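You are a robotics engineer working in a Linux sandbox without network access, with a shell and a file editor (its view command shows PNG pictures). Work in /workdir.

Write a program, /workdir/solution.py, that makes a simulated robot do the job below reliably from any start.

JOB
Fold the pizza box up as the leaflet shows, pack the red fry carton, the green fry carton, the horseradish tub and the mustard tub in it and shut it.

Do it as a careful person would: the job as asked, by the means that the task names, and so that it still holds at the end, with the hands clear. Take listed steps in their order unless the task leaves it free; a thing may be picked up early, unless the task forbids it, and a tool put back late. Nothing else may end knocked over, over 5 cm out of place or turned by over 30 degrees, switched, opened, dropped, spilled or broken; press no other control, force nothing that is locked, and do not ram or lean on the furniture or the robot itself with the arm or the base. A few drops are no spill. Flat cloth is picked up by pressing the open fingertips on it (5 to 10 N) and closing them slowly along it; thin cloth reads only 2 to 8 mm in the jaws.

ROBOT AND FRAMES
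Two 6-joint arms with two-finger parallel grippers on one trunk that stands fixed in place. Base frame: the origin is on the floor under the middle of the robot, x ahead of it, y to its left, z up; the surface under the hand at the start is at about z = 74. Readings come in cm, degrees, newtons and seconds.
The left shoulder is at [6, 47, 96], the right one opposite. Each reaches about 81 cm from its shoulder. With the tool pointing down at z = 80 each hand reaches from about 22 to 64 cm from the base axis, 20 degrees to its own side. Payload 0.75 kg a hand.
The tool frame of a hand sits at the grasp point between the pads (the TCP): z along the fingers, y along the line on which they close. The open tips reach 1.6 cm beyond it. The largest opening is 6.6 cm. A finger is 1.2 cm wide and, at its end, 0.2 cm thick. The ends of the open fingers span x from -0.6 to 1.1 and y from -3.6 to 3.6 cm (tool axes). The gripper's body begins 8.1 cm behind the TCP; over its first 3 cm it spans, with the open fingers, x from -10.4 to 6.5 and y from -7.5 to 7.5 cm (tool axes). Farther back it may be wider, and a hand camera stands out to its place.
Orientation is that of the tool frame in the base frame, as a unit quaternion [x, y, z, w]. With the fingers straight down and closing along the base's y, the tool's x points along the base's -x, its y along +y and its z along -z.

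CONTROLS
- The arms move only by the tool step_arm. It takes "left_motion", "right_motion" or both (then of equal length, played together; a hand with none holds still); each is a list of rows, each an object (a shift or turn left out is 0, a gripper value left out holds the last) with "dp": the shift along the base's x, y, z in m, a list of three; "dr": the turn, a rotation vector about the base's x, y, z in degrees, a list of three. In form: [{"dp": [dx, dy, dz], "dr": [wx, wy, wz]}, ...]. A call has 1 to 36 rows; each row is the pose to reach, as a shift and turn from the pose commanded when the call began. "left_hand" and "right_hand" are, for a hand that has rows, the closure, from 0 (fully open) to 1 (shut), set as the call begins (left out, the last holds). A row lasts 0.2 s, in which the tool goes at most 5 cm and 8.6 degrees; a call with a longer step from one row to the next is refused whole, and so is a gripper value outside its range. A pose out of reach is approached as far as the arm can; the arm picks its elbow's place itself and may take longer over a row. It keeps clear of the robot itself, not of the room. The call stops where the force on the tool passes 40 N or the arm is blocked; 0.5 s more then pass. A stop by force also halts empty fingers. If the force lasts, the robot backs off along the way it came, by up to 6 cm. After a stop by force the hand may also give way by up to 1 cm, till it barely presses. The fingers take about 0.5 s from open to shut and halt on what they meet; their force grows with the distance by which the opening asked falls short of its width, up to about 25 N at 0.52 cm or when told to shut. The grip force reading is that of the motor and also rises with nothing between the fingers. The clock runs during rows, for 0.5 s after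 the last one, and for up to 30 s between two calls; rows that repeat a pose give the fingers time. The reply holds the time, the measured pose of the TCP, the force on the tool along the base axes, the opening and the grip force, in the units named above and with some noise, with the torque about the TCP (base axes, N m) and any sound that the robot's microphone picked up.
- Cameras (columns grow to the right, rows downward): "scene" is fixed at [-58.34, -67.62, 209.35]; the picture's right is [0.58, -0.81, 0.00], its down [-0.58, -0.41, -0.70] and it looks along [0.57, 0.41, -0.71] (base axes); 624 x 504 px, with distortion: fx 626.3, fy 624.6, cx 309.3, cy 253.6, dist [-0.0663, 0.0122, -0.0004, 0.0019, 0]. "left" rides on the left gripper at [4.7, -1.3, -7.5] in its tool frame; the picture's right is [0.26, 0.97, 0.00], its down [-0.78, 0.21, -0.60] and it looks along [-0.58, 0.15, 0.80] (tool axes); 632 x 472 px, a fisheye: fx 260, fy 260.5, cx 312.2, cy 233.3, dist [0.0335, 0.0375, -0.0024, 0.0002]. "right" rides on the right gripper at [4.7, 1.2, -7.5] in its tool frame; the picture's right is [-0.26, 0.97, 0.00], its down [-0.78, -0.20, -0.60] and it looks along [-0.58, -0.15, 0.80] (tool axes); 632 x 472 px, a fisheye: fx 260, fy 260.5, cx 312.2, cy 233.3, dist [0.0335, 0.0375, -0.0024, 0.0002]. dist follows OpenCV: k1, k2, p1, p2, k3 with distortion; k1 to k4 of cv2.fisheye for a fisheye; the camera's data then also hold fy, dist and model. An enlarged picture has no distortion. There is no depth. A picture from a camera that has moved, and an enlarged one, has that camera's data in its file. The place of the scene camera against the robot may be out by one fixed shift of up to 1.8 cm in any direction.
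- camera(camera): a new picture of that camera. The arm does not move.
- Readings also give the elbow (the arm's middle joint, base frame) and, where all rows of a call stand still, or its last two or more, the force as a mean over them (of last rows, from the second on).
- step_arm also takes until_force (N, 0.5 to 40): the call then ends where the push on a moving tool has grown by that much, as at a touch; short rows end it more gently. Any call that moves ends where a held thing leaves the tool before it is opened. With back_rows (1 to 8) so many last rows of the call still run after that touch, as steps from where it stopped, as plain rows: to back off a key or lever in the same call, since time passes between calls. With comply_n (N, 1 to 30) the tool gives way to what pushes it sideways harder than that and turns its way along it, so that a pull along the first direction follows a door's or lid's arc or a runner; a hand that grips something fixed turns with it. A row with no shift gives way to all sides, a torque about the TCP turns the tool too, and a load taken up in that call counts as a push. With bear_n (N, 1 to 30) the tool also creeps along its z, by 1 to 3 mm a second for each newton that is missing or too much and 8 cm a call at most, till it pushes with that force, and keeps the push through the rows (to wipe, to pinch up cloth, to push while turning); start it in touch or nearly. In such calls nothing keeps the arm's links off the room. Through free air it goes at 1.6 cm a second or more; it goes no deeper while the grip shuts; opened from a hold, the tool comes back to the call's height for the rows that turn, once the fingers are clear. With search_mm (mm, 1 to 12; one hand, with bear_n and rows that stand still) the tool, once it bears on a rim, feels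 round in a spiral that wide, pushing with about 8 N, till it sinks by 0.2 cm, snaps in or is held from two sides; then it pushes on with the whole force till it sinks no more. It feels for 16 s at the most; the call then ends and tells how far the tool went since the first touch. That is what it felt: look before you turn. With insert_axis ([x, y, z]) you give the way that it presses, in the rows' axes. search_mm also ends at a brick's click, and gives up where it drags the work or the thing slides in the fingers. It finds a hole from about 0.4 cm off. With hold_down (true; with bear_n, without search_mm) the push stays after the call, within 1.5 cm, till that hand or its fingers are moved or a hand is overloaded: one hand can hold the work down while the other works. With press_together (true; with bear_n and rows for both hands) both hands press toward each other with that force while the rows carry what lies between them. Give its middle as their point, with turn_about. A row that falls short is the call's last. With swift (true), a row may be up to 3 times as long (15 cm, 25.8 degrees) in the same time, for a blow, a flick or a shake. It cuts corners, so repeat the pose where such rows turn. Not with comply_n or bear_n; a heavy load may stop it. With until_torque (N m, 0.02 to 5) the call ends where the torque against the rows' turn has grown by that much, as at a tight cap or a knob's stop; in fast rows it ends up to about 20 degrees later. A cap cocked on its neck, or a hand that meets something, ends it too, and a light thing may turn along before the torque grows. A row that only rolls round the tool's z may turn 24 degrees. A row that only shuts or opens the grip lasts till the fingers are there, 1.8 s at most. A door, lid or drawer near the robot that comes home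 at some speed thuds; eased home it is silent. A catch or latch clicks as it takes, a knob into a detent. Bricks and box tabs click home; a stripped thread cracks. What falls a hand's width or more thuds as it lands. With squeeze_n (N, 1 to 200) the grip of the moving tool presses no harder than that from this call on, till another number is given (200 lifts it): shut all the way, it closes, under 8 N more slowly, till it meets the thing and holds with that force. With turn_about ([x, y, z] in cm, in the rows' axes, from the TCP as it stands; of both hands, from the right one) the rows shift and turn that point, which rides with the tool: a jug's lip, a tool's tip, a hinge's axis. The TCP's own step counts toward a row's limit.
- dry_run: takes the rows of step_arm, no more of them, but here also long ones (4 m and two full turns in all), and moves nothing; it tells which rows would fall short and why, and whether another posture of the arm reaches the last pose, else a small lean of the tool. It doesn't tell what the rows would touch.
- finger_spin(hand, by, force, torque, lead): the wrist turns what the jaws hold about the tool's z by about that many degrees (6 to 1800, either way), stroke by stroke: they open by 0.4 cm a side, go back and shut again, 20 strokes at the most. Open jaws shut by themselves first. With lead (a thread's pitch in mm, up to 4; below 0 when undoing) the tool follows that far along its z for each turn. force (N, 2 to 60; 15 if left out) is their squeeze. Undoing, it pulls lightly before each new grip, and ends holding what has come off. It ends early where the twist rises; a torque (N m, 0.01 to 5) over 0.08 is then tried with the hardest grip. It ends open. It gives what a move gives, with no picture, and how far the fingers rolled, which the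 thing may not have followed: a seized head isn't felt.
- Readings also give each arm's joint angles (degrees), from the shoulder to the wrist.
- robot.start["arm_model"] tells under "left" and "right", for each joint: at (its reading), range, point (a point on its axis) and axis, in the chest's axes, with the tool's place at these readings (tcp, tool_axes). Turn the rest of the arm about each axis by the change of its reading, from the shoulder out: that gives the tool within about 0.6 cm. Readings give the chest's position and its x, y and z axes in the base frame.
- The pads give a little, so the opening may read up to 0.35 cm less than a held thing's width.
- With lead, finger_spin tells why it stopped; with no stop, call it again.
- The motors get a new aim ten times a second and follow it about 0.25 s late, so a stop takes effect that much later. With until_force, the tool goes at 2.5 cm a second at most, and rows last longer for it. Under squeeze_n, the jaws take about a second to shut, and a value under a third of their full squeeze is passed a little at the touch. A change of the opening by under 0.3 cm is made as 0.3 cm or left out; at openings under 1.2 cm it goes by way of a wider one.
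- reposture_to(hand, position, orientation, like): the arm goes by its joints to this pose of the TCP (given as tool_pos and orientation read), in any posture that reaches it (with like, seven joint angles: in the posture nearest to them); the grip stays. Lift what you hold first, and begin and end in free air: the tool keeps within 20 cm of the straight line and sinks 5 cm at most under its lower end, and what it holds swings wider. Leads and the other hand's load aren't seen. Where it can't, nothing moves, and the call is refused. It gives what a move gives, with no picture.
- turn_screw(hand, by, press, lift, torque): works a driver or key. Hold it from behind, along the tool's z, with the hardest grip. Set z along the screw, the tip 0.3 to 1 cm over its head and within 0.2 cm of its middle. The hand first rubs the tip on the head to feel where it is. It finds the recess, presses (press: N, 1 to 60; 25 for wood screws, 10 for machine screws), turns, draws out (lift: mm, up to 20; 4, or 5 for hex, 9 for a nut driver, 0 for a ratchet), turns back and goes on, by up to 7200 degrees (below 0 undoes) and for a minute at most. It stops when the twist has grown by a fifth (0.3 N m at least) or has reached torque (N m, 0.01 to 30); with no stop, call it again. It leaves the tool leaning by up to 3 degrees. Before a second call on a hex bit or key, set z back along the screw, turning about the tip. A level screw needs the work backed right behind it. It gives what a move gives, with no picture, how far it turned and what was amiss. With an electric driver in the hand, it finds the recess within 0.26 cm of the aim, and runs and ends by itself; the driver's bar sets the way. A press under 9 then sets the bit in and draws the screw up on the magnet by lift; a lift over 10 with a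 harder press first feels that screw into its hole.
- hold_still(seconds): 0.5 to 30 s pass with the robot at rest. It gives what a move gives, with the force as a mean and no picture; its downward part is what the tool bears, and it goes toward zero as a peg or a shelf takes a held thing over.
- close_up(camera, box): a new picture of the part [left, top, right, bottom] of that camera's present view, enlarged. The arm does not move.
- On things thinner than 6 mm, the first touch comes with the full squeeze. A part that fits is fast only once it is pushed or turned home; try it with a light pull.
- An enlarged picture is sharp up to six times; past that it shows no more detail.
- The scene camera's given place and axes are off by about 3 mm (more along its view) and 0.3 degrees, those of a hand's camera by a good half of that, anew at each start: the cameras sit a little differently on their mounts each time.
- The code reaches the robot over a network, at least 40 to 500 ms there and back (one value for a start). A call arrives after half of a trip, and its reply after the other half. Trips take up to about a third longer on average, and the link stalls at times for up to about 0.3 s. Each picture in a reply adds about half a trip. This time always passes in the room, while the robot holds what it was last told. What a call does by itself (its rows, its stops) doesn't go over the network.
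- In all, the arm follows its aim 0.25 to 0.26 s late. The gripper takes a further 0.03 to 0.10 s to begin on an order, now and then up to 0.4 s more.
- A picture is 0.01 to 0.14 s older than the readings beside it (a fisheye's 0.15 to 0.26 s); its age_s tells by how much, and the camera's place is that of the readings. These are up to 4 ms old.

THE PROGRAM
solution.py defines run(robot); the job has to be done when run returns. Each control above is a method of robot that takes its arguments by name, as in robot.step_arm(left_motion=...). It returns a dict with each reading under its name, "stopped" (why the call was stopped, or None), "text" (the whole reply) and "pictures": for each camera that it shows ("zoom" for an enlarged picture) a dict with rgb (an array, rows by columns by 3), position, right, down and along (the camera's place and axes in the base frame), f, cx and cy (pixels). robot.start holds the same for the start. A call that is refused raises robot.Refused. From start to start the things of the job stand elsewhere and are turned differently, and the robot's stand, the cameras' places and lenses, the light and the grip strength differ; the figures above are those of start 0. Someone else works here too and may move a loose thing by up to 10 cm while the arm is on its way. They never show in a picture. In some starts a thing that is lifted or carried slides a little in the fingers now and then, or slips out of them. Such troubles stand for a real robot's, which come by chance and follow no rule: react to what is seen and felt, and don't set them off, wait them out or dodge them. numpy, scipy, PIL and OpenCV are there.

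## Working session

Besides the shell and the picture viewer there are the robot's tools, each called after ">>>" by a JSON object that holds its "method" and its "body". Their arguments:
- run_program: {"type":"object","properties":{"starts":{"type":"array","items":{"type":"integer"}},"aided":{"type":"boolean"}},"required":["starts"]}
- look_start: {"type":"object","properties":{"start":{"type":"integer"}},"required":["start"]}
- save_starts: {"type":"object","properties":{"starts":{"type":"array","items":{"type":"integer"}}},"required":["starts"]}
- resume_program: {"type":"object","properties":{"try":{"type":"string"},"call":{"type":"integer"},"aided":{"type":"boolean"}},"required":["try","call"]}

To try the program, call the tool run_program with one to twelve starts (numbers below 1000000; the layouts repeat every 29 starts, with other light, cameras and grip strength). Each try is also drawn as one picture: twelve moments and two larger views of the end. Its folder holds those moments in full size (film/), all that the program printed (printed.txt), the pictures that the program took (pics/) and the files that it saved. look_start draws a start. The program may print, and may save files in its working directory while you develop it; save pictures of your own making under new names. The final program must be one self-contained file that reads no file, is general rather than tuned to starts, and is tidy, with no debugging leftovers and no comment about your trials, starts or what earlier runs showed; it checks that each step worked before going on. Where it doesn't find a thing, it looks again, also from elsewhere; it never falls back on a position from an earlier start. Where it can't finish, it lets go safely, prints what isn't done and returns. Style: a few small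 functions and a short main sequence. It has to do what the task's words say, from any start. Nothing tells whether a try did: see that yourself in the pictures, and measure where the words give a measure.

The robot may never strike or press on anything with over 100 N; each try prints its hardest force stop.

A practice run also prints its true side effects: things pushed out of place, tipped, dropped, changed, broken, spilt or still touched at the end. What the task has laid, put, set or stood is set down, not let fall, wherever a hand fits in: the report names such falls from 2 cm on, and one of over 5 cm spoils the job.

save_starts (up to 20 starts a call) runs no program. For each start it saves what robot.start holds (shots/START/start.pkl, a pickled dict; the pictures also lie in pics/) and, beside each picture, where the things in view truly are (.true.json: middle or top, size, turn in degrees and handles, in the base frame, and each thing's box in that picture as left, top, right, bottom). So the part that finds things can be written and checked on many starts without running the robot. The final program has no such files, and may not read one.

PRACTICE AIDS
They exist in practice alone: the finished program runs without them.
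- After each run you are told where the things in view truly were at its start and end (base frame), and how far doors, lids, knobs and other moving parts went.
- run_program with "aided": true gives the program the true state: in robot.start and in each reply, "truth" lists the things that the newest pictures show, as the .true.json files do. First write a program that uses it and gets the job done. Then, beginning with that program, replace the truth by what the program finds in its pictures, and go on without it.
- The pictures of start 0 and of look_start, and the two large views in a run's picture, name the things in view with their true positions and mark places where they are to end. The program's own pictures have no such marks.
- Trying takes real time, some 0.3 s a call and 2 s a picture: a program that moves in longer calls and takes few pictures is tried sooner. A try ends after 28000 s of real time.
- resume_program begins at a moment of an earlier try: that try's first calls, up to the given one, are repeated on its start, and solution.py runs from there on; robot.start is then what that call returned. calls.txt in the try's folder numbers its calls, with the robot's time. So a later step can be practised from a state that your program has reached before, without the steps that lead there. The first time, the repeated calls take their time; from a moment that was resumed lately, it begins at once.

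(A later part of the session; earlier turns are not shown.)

```bash
cd /workdir/s; cat a_geo.py b_arm.py
```

```text
"""Folds a pizza box, packs two fry cartons and two sauce tubs in it and shuts it (cm, degrees, newtons)."""
from collections import namedtuple
from contextlib import suppress
from itertools import product

import cv2
import numpy as np
from scipy.optimize import least_squares
from scipy.spatial import cKDTree
from scipy.spatial.distance import cdist
from scipy.spatial.transform import Rotation

TABLE = 74.0
X, Y, Z = np.eye(3)
SIGNS = (1, -1)


class Failed(Exception):
    """A step could not be done."""


# ---------------------------------------------------------------- poses

def turn(vector):
    return cv2.Rodrigues(np.radians(np.asarray(vector, float)))[0]


def unit(vector):
    return np.asarray(vector, float) / np.linalg.norm(vector)


def pose(place=(0, 0, 0), axes=np.eye(3)):
    T = np.eye(4)
    T[:3, :3], T[:3, 3] = axes, place
    return T


def inv(T):
    return pose(-T[:3, :3].T @ T[:3, 3], T[:3, :3].T)


def carry(T, points):
    return np.asarray(points, float) @ T[:3, :3].T + T[:3, 3]


def gap(A, B):
    """The shift and the turn that lead from pose A to pose B."""
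    return np.r_[B[:3, 3] - A[:3, 3], Rotation.from_matrix(B[:3, :3] @ A[:3, :3].T).as_rotvec(degrees=True)]


def nudge(T, step):
    return pose(T[:3, 3] + step[:3], turn(step[3:]) @ T[:3, :3])


def shifted(T, shift):
    return pose(T[:3, 3] + shift, T[:3, :3])


def arc(radius, angle, along=0.0):
    """A point in a crease's frame: x is the panel lying flat, z its inner side, y runs along the crease."""
    return np.array([radius * np.cos(np.radians(angle)), along, radius * np.sin(np.radians(angle))])


def hand(tip, pointing, closing, offset=0.0):
    """The tool pose that has the fingertip at tool y = offset on the given point."""
    z = unit(pointing)
    y = unit(closing - z * np.dot(closing, z))
    axes = np.array([np.cross(y, z), y, z]).T
    return pose(tip - axes @ (0.27, offset, 1.6), axes)


def leaning(tip, bearing, lean, flip):
    """A hand on a point that leans towards the given compass bearing, with its fingers side by side."""
    back = turn(Z * bearing) @ X
    return hand(tip, -Z - np.tan(np.radians(lean)) * back, flip * np.cross(Z, back))


def astride(H, tip, elevation, offset, flip, tilt=0):
    """A hand across the crease H that comes from the given elevation; offset > 0 means its outer finger's tip."""
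    return H @ hand(tip, -arc(1, elevation, np.tan(np.radians(tilt))), flip * arc(1, elevation - 90), flip * offset)


def slanting(H, tip, angle, tilt, end, flip, offset=0.0, out=0.0):
    """A hand with its pads at an angle about the crease H. It points along the crease from the given end,
    or by tilt towards it; offset > 0 means the tip of the finger that is ahead in the sense of folding."""
    pointing = -end * Y * np.cos(np.radians(tilt)) - arc(np.sin(np.radians(tilt)), angle)
    return H @ hand(tip - out * pointing, pointing, flip * arc(1, angle + 90), flip * offset)


def along_axes(H, vector):
    return H[:3, :3] @ np.asarray(vector, float)


# ---------------------------------------------------------------- arms

JOINTS = [0, 1, 3, 4, 5, 6]
UPPER, FORE, TOOL = np.array([5.95, 0, 30]), 30.0, 20.0
FRICTION = np.array([0.3, 0.5, 0.45, 0.17, 0.18, 0.33])
STIFFNESS = np.array([100.0, 400, 400, 30, 65, 18])
SAG = np.array([0, 0.9, 0.45, 0, 0, 0])
OPEN = 6.6
FINGER = np.array([(.3, .3, 1, .6), (.3, .55, -.1, .8), (-.2, .85, -1.4, .9), (.9, .85, -1.4, .9), (-.7, 1.3, -3.2, 1.1),
                   (1.3, 1.3, -3.2, 1.1), (-1.2, 1.7, -5.5, 1.4), (1.6, 1.7, -5.5, 1.4)])
PALM = np.array([(x, y, -9, 1.9) for x in (-2.2, 1.4) for y in (-6, -3, 0, 3, 6)] + [
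    (5, 0, -7.6, 1.7), (-5.5, 0, -11.5, 1.8), (-9, 0, -11.8, 3), (0, 0, -12, 3), (0, 0, -16, 3.5), (0, 0, -20, 3.6)])
FINGERS = 2 * len(FINGER)


class Arm:
    """Kinematics of one arm, with what has been learnt of its reading errors and its sag."""

    def __init__(self, name, start):
        model, camera = start['arm_model'][name], start['pictures'][name]
        self.name, self.sign = name, (-1 if name == 'left' else 1)
        self.shoulder = np.add(model['point'][1], start['chest position'])
        self.limits = np.array(model['range'])[JOINTS]
        self.limits[2, 1] = 157
        self.q = np.array(model['at'])[JOINTS]
        self.goal = self.q.copy()
        self.error = self.learnt = np.zeros(15)
        self.bias, self.slack, self.push = -SAG, np.zeros(6), np.zeros(3)
        self.width, self.force, self.adrift = OPEN, np.zeros(3), False
        self.sent = pose(self.chain(self.q + self.bias)[0][:3, 3], np.diag([-1.0, 1, -1]))
        self.mount = inv(self.chain(self.q)[0]) @ camera_pose(camera)

    def chain(self, q):
        """The tool's pose, the joints' axes and a point on each."""
        upper = turn(Z * self.sign * q[0]) @ turn(Y * q[1])
        fore = upper @ turn(Y * q[2]) @ turn(Z * self.sign * q[3])
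        tool = fore @ turn(Y * q[4]) @ turn(Z * self.sign * q[5])
        elbow = self.shoulder + upper @ UPPER
        wrist = elbow + FORE * fore[:, 2]
        axes = [Z * self.sign, upper[:, 1], upper[:, 1], fore[:, 2] * self.sign, fore[:, 1], tool[:, 2] * self.sign]
        return pose(wrist + TOOL * tool[:, 2], tool), np.array(axes), np.array([self.shoulder] * 2 + [elbow] + [wrist] * 3)

    def tool(self, q=None, error=None):
        error = self.error if error is None else error
        return shifted(self.chain((self.q if q is None else q) + error[:6])[0], error[6:9])

    def eye(self, q=None, error=None):
        error = self.error if error is None else error
        return self.tool(q, error) @ self.mount @ pose(error[9:12], turn(error[12:]))

    def solve(self, T, near=None, margin=1.5):
        """The joint readings for a tool pose, or None where it is out of reach."""
        wrist = T[:3, 3] - TOOL * T[:3, 2] - self.error[6:9] - self.shoulder
        upper, crook = np.linalg.norm(UPPER), np.arctan2(UPPER[0], UPPER[2])
        cosine = (wrist @ wrist - upper ** 2 - FORE ** 2) / (2 * upper * FORE)
        if abs(cosine) > np.cos(np.radians(3.5 * margin)):
            return None
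        bend, swing = np.arccos(cosine), np.arctan2(wrist[1], wrist[0])
        rise = np.arctan2(np.hypot(*wrist[:2]), wrist[2]) - np.arctan2(FORE * np.sin(bend), upper + FORE * cosine) - crook
        M = (turn(Z * np.degrees(swing)) @ turn(Y * np.degrees(rise + bend + crook))).T @ T[:3, :3]
        found = [np.degrees([self.sign * swing, rise, bend + crook, self.sign * np.arctan2(s * M[1, 2], s * M[0, 2]),
                             s * np.arccos(np.clip(M[2, 2], -1, 1)), self.sign * np.arctan2(s * M[2, 1], -s * M[2, 0])])
                 - self.error[:6] for s in (1, -1)]
        q = found[0] if near is None else min(found, key=lambda q: abs(q[3] - near[3]))
        return q if np.all((q > self.limits[:, 0] + margin) & (q < self.limits[:, 1] - margin)) else None

    def spheres(self, q=None, width=None):
        """Fingers, hand and forearm as spheres (x, y, z, radius), the fingers first."""
        T, _, points = self.chain((self.goal if q is None else q) + self.error[:6])
        finger = FINGER + [0, (self.width if width is None else width) / 2, 0, 0]
        parts = np.r_[finger, finger * [1, -1, 1, 1], PALM]
        fore = points[3] + np.linspace(0.15, 1, 7)[:, None] * (points[2] - points[3])
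        return np.c_[np.r_[carry(T, parts[:, :3]), fore] + self.error[6:9], np.r_[parts[:, 3], [3.6] * 7]]

    def body(self):
        """The whole arm as spheres, where it is now."""
        elbow = self.chain(self.q)[2][2]
        return np.r_[self.spheres(self.q), np.c_[np.linspace(self.shoulder - 15 * Z, self.shoulder, 4), [6] * 4], np.c_[np.linspace(self.shoulder, elbow, 9), [4.5] * 9]]

    def plan(self, way, speed=3.0, spin=6.0):
        """Steps (joint readings, push) through tool poses, each of which may come paired with a push."""
        T0, push0, q, steps = self.tool(self.goal), self.push, self.goal, []
        for stop in way:
            T, push = stop if isinstance(stop, tuple) else (stop, np.zeros(3))
            d = gap(T0, T)
            n = int(np.ceil(max(np.linalg.norm(d[:3]) / speed, np.linalg.norm(d[3:]) / spin, np.linalg.norm(push - push0) / 3, 0.1)))
            for share in np.arange(1, n + 1) / n:
                last, q = q, self.solve(nudge(T0, d * share), q)
                if q is None or np.abs(q - last).max() > 60:
                    raise Failed(f'the {self.name} arm cannot reach {T[:3, 3].round()}')
                steps.append((q, push0 + (push - push0) * share))
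            T0, push0 = T, push
        return steps

    def command(self, q, push):
        """The pose to send for a step: it leads the joints by their sag, their friction and the strain of the push."""
        self.slack = np.clip(self.slack + (q - self.goal) / 0.1, -1, 1)
        self.goal, self.push = q, push
        T, axes, points = self.chain(q)
        strain = np.cross(axes, carry(T, 1.6 * Z) - points) @ push / STIFFNESS
        return self.chain(q + self.bias + FRICTION * self.slack + strain)[0]

    def learn(self):
        self.bias = np.clip(self.bias + np.clip(self.goal - self.q, -1, 1), -SAG - 1.5, 1.5 - SAG)
        self.goal = self.q.copy()


class Rig:
    """The robot's calls, keeping both arms' state up to date."""

    def __init__(self, robot):
        self.robot = robot
        self.arms = [Arm(name, robot.start) for name in ('left', 'right')]
        self.clicks, self.held, self.front, self.station = 0, None, None, None
        self.greys, self.scene, self.scene_error = {}, robot.start['pictures']['scene'], np.zeros(6)
        self.box, self.items, self.fixed = None, {}, np.zeros((0, 3))
        self.note(robot.start)

    def other(self, arm):
        return self.arms[arm is self.arms[0]]

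    def note(self, reply):
        for arm in self.arms:
            arm.q = np.array(reply[arm.name + '_joint angles'])[JOINTS]
            arm.force = np.array(reply[arm.name + '_wrist_force'])
            arm.width = reply[arm.name + '_finger_gap']
        self.clicks += reply['text'].count('click')
        return reply

    def look(self, camera):
        return self.robot.camera(camera=camera)['pictures'][camera]

    def wait(self, seconds):
        self.note(self.robot.hold_still(seconds=seconds))

    def play(self, paths, grips={}, rest=0, **options):
        """Runs planned steps of one or both arms; tells whether they ran to their end."""
        count = max(map(len, paths.values())) + rest
        marks = [[arm.sent for arm in paths]]
        for k in range(count):
            steps = [(A, gap(A, arm.command(*path[min(k, len(path) - 1)]))) for A, (arm, path) in zip(marks[-1], paths.items())]
            n = 1 + int(max(max(np.linalg.norm(d[:3]) / 4.8, np.linalg.norm(d[3:]) / 8.4) for _, d in steps))
            marks += [[nudge(A, d * share) for A, d in steps] for share in np.arange(1, n + 1) / n]
        for first in range(1, len(marks), 36):
            for arm, poses in zip(paths, zip(*marks[first:first + 36])):
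                options[arm.name + '_motion'] = [{'dp': (d[:3] / 100).tolist(), 'dr': d[3:].tolist()} for d in (gap(arm.sent, T) for T in poses)]
                arm.sent = poses[-1]
                if arm in grips:
                    options[arm.name + '_hand'] = float(np.clip(1 - grips[arm] / OPEN, 0, 1))
            reply = self.note(self.robot.step_arm(**options))
            if reply['stopped']:
                for arm in self.arms:
                    arm.goal, arm.sent, arm.push, arm.adrift = arm.q.copy(), arm.chain(arm.q)[0], np.zeros(3), True
                return False
            for arm in paths:
                if f'{arm.name} hand out of reach' in reply['text']:
                    self.resume(arm)
                    return False
        return True

    def move(self, arm, way, speed=3.0, spin=6.0, grip=None, **options):
        return self.play({arm: arm.plan(way, speed, spin)}, {} if grip is None else {arm: grip}, **options)

    def resume(self, arm):
        """A stop leaves the commanded pose unknown; this sets it anew, in free air."""
        for lift in (0, 2, 5):
            q = arm.solve(shifted(arm.tool(), lift * Z), arm.q, 0)
            T = arm.command(arm.q if q is None else q, np.zeros(3))
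            try:
                self.note(self.robot.reposture_to(hand=arm.name, position=T[:3, 3].tolist(), orientation=Rotation.from_matrix(T[:3, :3]).as_quat().tolist()))
            except self.robot.Refused:
                continue
            arm.sent, arm.adrift = T, False
            return
        arm.goal, arm.sent, arm.adrift = arm.q.copy(), arm.chain(arm.q)[0], True

    def insist(self, arm, way, within=0.12, most=22):
        """Pushes harder along the given way till the tool has got as far as it was sent."""
        for _ in range(4):
            T = arm.tool(arm.goal)
            short = (T[:3, 3] - arm.tool()[:3, 3]) @ way
            if short < within or arm.push @ way > most or not self.move(arm, [(T, arm.push + way * min(4, 5 * short + 0.5))], rest=1):
                return

    def settle(self, arm, T, within=0.12):
        """Brings the tool onto T in free air by its readings."""
        for _ in range(2):
            arm.learn()
            if np.linalg.norm(arm.tool()[:3, 3] - T[:3, 3]) < within:
                return
            self.move(arm, [T], 1.5, 3, rest=1)
        arm.learn()
```

```bash
cd /workdir/s; cat c_box.py d_cam.py d_fit.py
```

```text
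# ---------------------------------------------------------------- the box
# Its frame: the middle of the floor, y towards the lid, the front at -y; a side s is +1 or -1 along x.

def both(half):
    return half + [(-x, y) for x, y in half[::-1]]


CARD, WALL = 0.28, 5.32
PANELS = {  # name: (parent, a point of the crease, the way from the crease into the panel, outline lying flat)
    'floor': (None, None, None, both([(9.15, -9.65), (9.15, 9.65)])),
    'front': ('floor', (0, -9.65), -Y, both([(9.25, -9.65), (9.25, -14.96)])),
    'top': ('front', (0, -14.96), -Y, both([(9.1, -14.96), (8.92, -15.64)])),
    'inner': ('top', (0, -15.64), -Y, both([(8.9, -15.64), (8.6, -20.85)])),
    'back': ('floor', (0, 9.65), Y, both([(9.15, 9.65), (9.15, 14.96)])),
    'lid': ('back', (0, 14.96), Y, both([(8.8, 14.96), (8.8, 33.26)])),
    'flap': ('lid', (0, 33.26), Y, both([(8.24, 33.26), (7.06, 37.77)]))}
for _s in (1, -1):
    PANELS['side', _s] = ('floor', (9.15 * _s, 0), X * _s, [(x * _s, y) for x, y in [(9.15, -9.4), (14.47, -9.4), (14.47, 9.4), (9.15, 9.4)]])
    PANELS['wing', _s] = ('lid', (8.7 * _s, 24), X * _s, [(x * _s, y) for x, y in [
        (8.7, 15.35), (10.05, 16.1), (11.25, 17.15), (12.27, 18.65), (13.22, 20.55), (13.22, 30.88), (8.7, 32.66)]])
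    for _name, _e in (('front ear', -1), ('back ear', 1)):
        PANELS[_name, _s] = (('side', _s), (9.15 * _s, 9.32 * _e), Y * _e, [(x * _s, y * _e) for x, y in [
            (9.5, 9.32), (14.28, 9.32), (14.28, 13.3), (13.3, 15.35), (9.5, 15.35)]])


def filled(outline, height=0.0, step=1.0):
    """Points that cover a flat outline."""
    outline = np.array(outline, np.float32)
    grid = product(*[np.linspace(lo, hi, int((hi - lo) / step) + 2) for lo, hi in zip(outline.min(0), outline.max(0))])
    return np.array([(x, y, height) for x, y in grid if cv2.pointPolygonTest(outline, (float(x), float(y)), True) > -0.3])


def sides(outline):
    """The corners of a convex outline, the way to the next corner and the outward direction between them."""
    corners = np.c_[outline, [CARD / 2] * len(outline)]
    ways = np.roll(corners, -1, 0) - corners
    outward = np.cross(ways, Z) / np.linalg.norm(ways, axis=1)[:, None]
    return corners, ways, outward * np.sign(outward[0] @ (corners[0] - corners.mean(0)))


def flat_crease(name):
    _, point, out, _ = PANELS[name]
    return pose((*point, CARD / 2), np.array([out, np.cross(Z, out), Z]).T)


def standing(x, y, yaw, height=0.0):
    return pose((x, y, TABLE + height), turn(Z * yaw))


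SHEETS = {name: filled(panel[3], CARD / 2) for name, panel in PANELS.items()}
SIDES = [sides(panel[3]) for panel in PANELS.values()]
RIM_PANEL, RIM_POINT, RIM_OUT = map(np.array, zip(*[
    (k, corner + share * way, out) for k, panel in enumerate(SIDES) for corner, way, out in zip(*panel)
    for share in np.linspace(0, 1, int(np.linalg.norm(way) / 0.7) + 1, endpoint=False)[1:]]))
CREASES = {name: flat_crease(name) for name in PANELS if name != 'floor'}


class Box:
    """Where the box stands and how far each crease is folded; frames carry the panels there from the flat blank."""

    def __init__(self, place, angles=()):
        self.place = np.array(place, float)
        self.angles = {**dict.fromkeys(CREASES, 0.0), **dict(angles)}
        self.floor = standing(*self.place)
        self.frames = {'floor': self.floor}
        for name, C in CREASES.items():
            parent, angle = self.frames[PANELS[name][0]], self.angles[name]
            self.frames[name] = parent @ C @ pose(axes=turn(-Y * angle)) @ inv(C) if angle else parent

    def bent(self, angles):
        return Box(self.place, {**self.angles, **angles})

    def crease(self, name, along=0.0):
        return self.frames[PANELS[name][0]] @ CREASES[name] @ pose(Y * along)

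    def points(self):
        return np.concatenate([carry(self.frames[name], sheet) for name, sheet in SHEETS.items()])

    def rim(self):
        """Points along the edges of all panels, with the outward direction and the panel's normal at each."""
        frames = np.array(list(self.frames.values()))[RIM_PANEL, :3]
        turned = [np.einsum('nij,nj->ni', frames[..., :3], vectors) for vectors in (RIM_POINT, RIM_OUT)]
        return turned[0] + frames[..., 3], turned[1], frames[..., 2]

    def depth(self, origin, points):
        """Where the rays from origin through the points first meet the card, as shares of the way to them."""
        nearest = np.full(len(points), np.inf)
        for T, (corners, _, outward) in zip(self.frames.values(), SIDES):
            start, ways = carry(inv(T), origin), (points - origin) @ T[:3, :3]
            share = (CARD / 2 - start[2]) / (ways[:, 2] + 1e-12)
            inside = ((start + share[:, None] * ways) @ outward.T < (corners * outward).sum(1) + 0.12).all(1) & (share > 0)
            nearest[inside] = np.minimum(nearest, share)[inside]
        return nearest


# ---------------------------------------------------------------- the things to pack
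# Their frame: the middle of the underside, x along the length.

Kind = namedtuple('Kind', 'outline width height turns score')
CARTON = Kind(both([(5.9, -2.7), (5.9, 2.7)]), 5.4, 2.4, (0, 180), 0.42)
FRIES = np.array(both([(5.3, -2.35), (5.3, 2.35)]))
TUB = Kind([tuple(arc(2.55, angle)[::2]) for angle in range(0, 360, 20)], 5.1, 2.7, range(0, 360, 30), 0.42)
KINDS = {'red fry carton': CARTON, 'green fry carton': CARTON, 'horseradish tub': TUB, 'mustard tub': TUB}
TOPS = {name: filled(kind.outline, kind.height) for name, kind in KINDS.items()}
# ---------------------------------------------------------------- pictures

def camera_pose(picture):
    return pose(picture['position'], Rotation.from_matrix(np.array([picture['right'], picture['down'], picture['along']]).T).as_matrix())


def project(picture, eye, points):
    """The pixels of points, seen from the camera pose eye."""
    x, y, z = np.moveaxis(carry(inv(eye), points), -1, 0)
    k = picture.get('dist')
    if picture.get('model') == 'fisheye':
        r = np.hypot(x, y) + 1e-9
        angle = np.arctan2(r, z)
        scale = angle * np.polyval([*k[::-1], 1], angle ** 2) / r
        u, v = x * scale, y * scale
    else:
        u, v = x / np.maximum(z, 1e-3), y / np.maximum(z, 1e-3)
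        if k is not None:
            r2 = u * u + v * v
            scale = np.polyval([k[4], k[1], k[0], 1], r2)
            u, v = u * scale + 2 * k[2] * u * v + k[3] * (r2 + 2 * u * u), v * scale + k[2] * (r2 + 2 * v * v) + 2 * k[3] * u * v
    return np.stack([picture['cx'] + picture['f'] * u, picture['cy'] + picture.get('fy', picture['f']) * v], -1)


def ramp(values, low, high):
    return np.clip((values - low) / (high - low), 0, 1)


def grid(middle=(52, 3), half=(40, 69), step=0.5, height=0.0):
    """Points over the table, x along the rows and y along the columns."""
    x, y = np.meshgrid(*[np.arange(m - h, m + h, step) for m, h in zip(middle, half)], indexing='ij')
    return np.dstack([x, y, np.full_like(x, TABLE + height)])


def sampled(image, pixels):
    pixels = np.asarray(pixels, np.float32)
    return cv2.remap(image, pixels[..., 0], pixels[..., 1], cv2.INTER_LINEAR) if pixels.size else pixels[..., 0]


class View:
    """A picture in colours relative to the table's grey, with the parts that the arms hide marked."""

    def __init__(self, rig, picture, arm=None):
        self.picture, self.arm, self.q = picture, arm, arm and arm.q.copy()
        self.aim(rig)
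        logs = np.log(cv2.GaussianBlur(picture['rgb'].astype(np.float32), (0, 0), 0.7) + 3)
        self.seen = self.unhidden(rig)
        if arm not in rig.greys:
            rig.greys[arm] = self.grey(logs)
        red, green, blue = np.moveaxis(logs - rig.greys[arm], -1, 0)
        self.warmth, self.redness, self.light, self.known = red - blue, red - green, green, {}

    def aim(self, rig):
        self.eye = self.arm.eye(self.q) if self.arm else nudge(camera_pose(self.picture), rig.scene_error)

    def pixels(self, points):
        return project(self.picture, self.eye, points)

    def unhidden(self, rig):
        seen = np.ones(self.picture['rgb'].shape[:2], np.float32)
        if self.arm:
            cv2.circle(seen, (int(self.picture['cx']), int(self.picture['cy'])), 500, 0, 2 * int(500 - 1.2 * self.picture['f']))
        for arm in rig.arms:
            spheres = arm.spheres(arm.q)[:FINGERS] if arm is self.arm else arm.body()
            local = carry(inv(self.eye), spheres[:, :3])
            for pixel, radius, point in zip(self.pixels(spheres[:, :3]), spheres[:, 3], local):
                distance = np.linalg.norm(point)
                if point[2] > 0.2 * distance:
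                    cv2.circle(seen, tuple(pixel.astype(int).tolist()), int(self.picture['f'] * (radius + 0.1 + distance / 150) / distance), 0, -1)
        return seen

    def grey(self, logs):
        """The table's colour: that of the coolest of the well lit parts before the robot."""
        pixels = self.pixels(grid((47, 9), (20, 45), 1))
        colours = sampled(logs, pixels)[sampled(self.seen, pixels) > 0.9]
        colours = colours[colours[:, 1] > np.percentile(colours[:, 1], 60) - 0.45]
        warmth = colours[:, 0] - colours[:, 2]
        return np.median(colours[np.abs(warmth - np.percentile(warmth, 20)) < 0.07], 0).astype(np.float32)

    def evidence(self, name):
        """From -1 (something else) over 0 (not known) to 1 (the named thing)."""
        if name in self.known:
            return self.known[name]
        warmth, redness, light = self.warmth, self.redness, self.light
        value = {'box': lambda: (2 * ramp(warmth, 0.1, 0.36) - 0.7) * ramp(light, -1.3, -0.9) - 0.3,
                 'table': lambda: 2 * ramp(np.abs(warmth), 0.22, 0.14) * ramp(np.abs(redness - warmth / 2), 0.08, 0.05)
                 * ramp(light, -0.75, -0.55) * ramp(light, 0.5, 0.35) - 1,
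                 'pale': lambda: ramp(light, 0.05, 0.3) * ramp(np.abs(warmth), 0.4, 0.25),
                 'fries': lambda: 2 * ramp(warmth, 0.55, 0.85) * ramp(redness, 0.8, 0.6) - 1,
                 'rim': lambda: ramp(redness, 0.55, 0.85) - ramp(redness, -0.15, -0.4),
                 'horseradish tub': lambda: 2 * ramp(light - warmth / 2, -0.2, 0.6) - 1,
                 'mustard tub': lambda: 2 * ramp(warmth - 2 * redness, 0.2, 0.45) * ramp(warmth, 0.2, 0.4) - 1}[name]()
        return self.known.setdefault(name, value * self.seen)

    def covered(self, outlines):
        """The pixels within any of the outlines, at half size."""
        mask = np.zeros(self.seen[::2, ::2].shape, np.uint8)
        for outline in outlines:
            cv2.fillPoly(mask, [np.clip(outline * 4, -1e5, 1e5).astype(np.int32)], 1, shift=3)
        return mask


def plan_view(views, name, points):
    """The evidence for a thing at a grid of points, as a mean over the views in which steep ones count most."""
    total, weight = 0, 1e-3
    for view in views:
        pixels, rays = view.pixels(points), view.eye[:3, 3] - points
        steep = (rays[..., 2] / np.linalg.norm(rays, axis=2)) ** 3
        total, weight = total + steep * sampled(view.evidence(name), pixels), weight + steep * sampled(view.seen, pixels)
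    return total / weight


def search(image, points, outlines, yaws, gate=1):
    """The score and the place at which flat outlines best stand out from their surroundings in a plan view."""
    step = points[1, 0, 0] - points[0, 0, 0]
    half = int((max(np.linalg.norm(outline, axis=1).max() for outline in outlines) + 2) / step)
    found = []
    for yaw in yaws:
        inside = np.zeros((8 * half + 4, 8 * half + 4), np.float32)
        for outline in outlines:
            cv2.fillPoly(inside, [np.round(4 * (outline @ turn(Z * yaw)[1::-1, :2].T / step + half) + 1.5).astype(np.int32)], 1)
        inside = cv2.resize(inside, None, fx=0.25, fy=0.25, interpolation=cv2.INTER_AREA)
        ring = cv2.dilate(inside, cv2.getStructuringElement(cv2.MORPH_ELLIPSE, (2 * int(1.5 / step) + 1,) * 2)) - inside
        scores = cv2.filter2D(image, -1, (inside / inside.sum() - ring / ring.sum()) / 2) * gate
        best = np.unravel_index(scores.argmax(), scores.shape)
        found.append((scores[best], (*points[best][:2], yaw)))
    return max(found)


def spot(views, name, points, gate=1):
    """The score and the place of a thing to pack whose top is in the plane of the points."""
    if KINDS[name] is TUB:
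        return search(plan_view(views, name, points), points, [np.array(TUB.outline)], [0], gate)
    rim = cv2.blur(plan_view(views, 'rim', points), (int(8 / (points[1, 0, 0] - points[0, 0, 0])),) * 2)
    fries, gate = plan_view(views, 'fries', points), gate * ramp(rim if 'red' in name else -rim, 0, 0.02)
    yaw = search(fries, points, [FRIES], range(0, 180, 10), gate)[1][2]
    return search(fries, points, [FRIES], range(yaw - 6, yaw + 7, 2), gate)


# ---------------------------------------------------------------- keeping track of the box

ARM_DOUBT = np.array([1, 1, 1, 3, 3, 4, .7, .7, .5, .15, .15, .15, .17, .17, .17])
SCENE_DOUBT = np.array([1, 1, 1, .3, .3, .3])


class Contour:
    """The box's outline as a view should show it, and the edges that the view does show within reach of it."""

    def __init__(self, box, view, reach):
        points, outward, normals = box.rim()
        origin, ways = view.eye[:3, 3], np.cross(outward, normals)
        across = np.cross(ways, points - origin)
        across *= (np.sign((across * outward).sum(1)) / np.linalg.norm(across, axis=1))[:, None]
        face = np.sign((across * normals).sum(1))[:, None] * CARD / 2
        points = points + face * normals
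        free = np.isinf(box.depth(origin, points + 0.3 * across)) & np.isinf(box.depth(origin, points + 0.7 * across))
        pixels = view.pixels(points)
        free &= sampled(view.seen, pixels[None])[0] > 0.9
        self.view, self.index, self.face, pixels = view, np.flatnonzero(free), face[free], pixels[free]
        along, out = (view.pixels(points[free] + 0.01 * way[free]) - pixels for way in (ways, across))
        normal = along[:, ::-1] * (1, -1) / np.linalg.norm(along, axis=1)[:, None]
        scale = 100 * (normal * out).sum(1)[:, None]
        self.gauge = normal / scale
        offsets = np.linspace(-1, 1, 41)
        lines = pixels[:, None] + (normal * scale)[:, None] * reach * offsets[:, None]
        window = (normal * np.sign(scale) * np.maximum(3, 0.25 * np.abs(scale)))[:, None]
        steps = sum(s * sampled(view.evidence('box'), lines - s * part * window) for s in SIGNS for part in (0.2, 0.5, 1)) / 3
        best = np.arange(len(pixels)), (steps - 0.1 * offsets ** 2).argmax(1)
        self.found, self.edges = steps[best] > 0.9, lines[best]

    def misses(self, rim):
        """How far each edge found lies from the outline."""
        pixels = self.view.pixels(rim[0][self.index] + self.face * rim[2][self.index])
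        return ((pixels - self.edges) * self.gauge).sum(1)[self.found]


def fit(rig, views, reaches, place=(0, 0, 0), angles={}, arms=0.0, scene=0.0):
    """Lays the box's outline on its edges in the views by adjusting what is in doubt; gives each view's share that matches."""
    parts = [rig.box.place, list(rig.box.angles.values()), rig.arms[0].error, rig.arms[1].error, rig.scene_error]
    looking = [arms * ARM_DOUBT * any(view.arm is arm for view in views) for arm in rig.arms]
    doubt = np.r_[place, [angles.get(name, 0) for name in CREASES], looking[0], looking[1], scene * SCENE_DOUBT]
    change = np.zeros(np.count_nonzero(doubt))

    def adjust(change):
        values = np.concatenate(parts)
        values[doubt > 0] += change * doubt[doubt > 0]
        where, folds, rig.arms[0].error, rig.arms[1].error, rig.scene_error = np.split(values, np.cumsum([len(part) for part in parts[:-1]]))
        rig.box = Box(where, zip(CREASES, folds))
        for view in views:
            view.aim(rig)
        return rig.box.rim()

    def residuals(change, scale):
        rim = adjust(change)
        misses = np.concatenate([contour.misses(rim) for contour in contours])
        return np.r_[np.sign(misses) * np.sqrt(np.log1p((misses / scale) ** 2)) / 2, change]

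    rim = adjust(change)
    for reach in reaches:
        contours = [Contour(rig.box, view, reach) for view in views]
        change = least_squares(residuals, change, args=(reach / 4,), max_nfev=6).x
        rim = adjust(change)
    return np.array([(np.abs(contour.misses(rim)) < 0.2).sum() / (len(contour.index) + 10) for contour in contours])


def close_view(rig, points, margin):
    """An enlarged scene picture of the given points."""
    eye = nudge(camera_pose(rig.scene), rig.scene_error)
    pixels = project(rig.scene, eye, points)
    margin *= rig.scene['f'] / np.linalg.norm(points.mean(0) - eye[:3, 3])
    size = np.array(rig.scene['rgb'].shape[1::-1])
    corners = np.r_[np.clip(pixels.min(0) - margin, 0, size - 60), np.clip(pixels.max(0) + margin, 60, size)]
    return View(rig, rig.robot.close_up(camera='scene', box=corners.astype(int).tolist())['pictures']['zoom'])


def hand_view(rig, arm):
    return View(rig, rig.look(arm.name), arm)


def cover(box, view):
    """The evidence for card within the box's outline, less that against it, in square centimetres."""
    pixels = view.pixels(box.rim()[0])
    inside = view.covered([pixels[RIM_PANEL == k] for k in range(len(PANELS))])
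    return (inside * view.evidence('box')[::2, ::2]).sum() * (2 * np.linalg.norm(box.floor[:3, 3] - view.eye[:3, 3]) / view.picture['f']) ** 2


def edges(box, view, moved):
    """How well a view shows the edges of the given panels, leaving out those that fall on other edges."""
    points, outward, normals = box.rim()
    origin, own = view.eye[:3, 3], np.isin(RIM_PANEL, moved)
    distance = np.linalg.norm(points - origin, axis=1)
    rays = (points - origin) / distance[:, None]
    across = np.cross(np.cross(outward, normals), rays)[own]
    lines = view.pixels(points[own, None] + (across / np.linalg.norm(across, axis=1)[:, None])[:, None] * np.linspace(-0.45, 0.45, 10)[:, None])
    telling = (box.depth(origin, points[own]) > 1 - 0.5 / distance[own]) & (sampled(view.seen, lines).min(1) > 0.9) \
        & (cKDTree(rays[~own]).query(rays[own])[0] * distance[own] > 0.6)
    light = sampled(view.light, lines)
    return (ramp(np.abs(light[:, 3:] - light[:, :-3]).max(1), 0.1, 0.35) - 0.5)[telling].sum()


def scan(rig, views, name):
    """Tries a crease at all angles; tells whether it was far from where it was thought to be."""
    def score(step):
        box = rig.box.bent({name: thought + step})
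        return sum(edges(box, view, moved) + cover(box, view) / 5 for view in views) - min(3, abs(step) / 4)

    thought, lowest = rig.box.angles[name], -45 if 'ear' in name[0] else -5
    frames = zip(rig.box.frames.values(), rig.box.bent({name: thought + 9}).frames.values())
    moved = [k for k, (A, B) in enumerate(frames) if not np.allclose(A, B)]
    best = max((step for step in range(-140, 141, 4) if lowest < thought + step < 110 or not step), key=score)
    rig.box = rig.box.bent({name: thought + best})
    return abs(best) > 9


def match(rig, views, changed, doubt=1):
    """Fits the box and the hands' errors in their present postures; gives the share of the outline that matches."""
    for view in views:
        if view.arm:
            view.arm.error = view.arm.learnt
    angles = {**dict.fromkeys(('back', 'lid', 'flap'), 3 * (rig.box.angles['back'] > 10)), **dict.fromkeys(changed, 7)}
    shares = fit(rig, views, (2.5 * doubt, 1.5, 0.8, 0.4), doubt * np.array([1, 1, 3]), angles=angles, arms=0.35)
    return (shares.max() + shares[0]) / 2


def seek(rig, views, was):
    """Searches round the place where the box was, in case it has been moved."""
    views = [close_view(rig, was.points(), 15), *views[1:]]
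    places = (Box(was.place + step, was.angles) for step in product(range(-12, 13, 2), range(-12, 13, 2), (-18, 0, 18)))
    rig.box = max(places, key=lambda box: cover(box, views[0]))
    fit(rig, views[:1], (4, 2), (2, 2, 8))
    return match(rig, views, ())


def track(rig, views, expect, sure):
    rig.box = was = rig.box.bent(expect)
    share = match(rig, views, expect)
    if not sure and any([scan(rig, views, name) for name in expect]):
        share = match(rig, views, expect)
    if share < 0.65 and not rig.held:
        near, errors = rig.box, [arm.error for arm in rig.arms]
        if seek(rig, views, was) < share + 0.05:
            rig.box, (rig.arms[0].error, rig.arms[1].error) = near, errors
    return share


def observe(rig, expect={}, eyes=(), sure=False):
    """Looks at the box after its creases were to go to the expected angles; sure means that the hand felt them go."""
    views = [close_view(rig, np.r_[rig.box.points(), rig.box.bent(expect).points()], 5)] + [hand_view(rig, arm) for arm in eyes]
    track(rig, views, expect, sure)
    return rig.box
```

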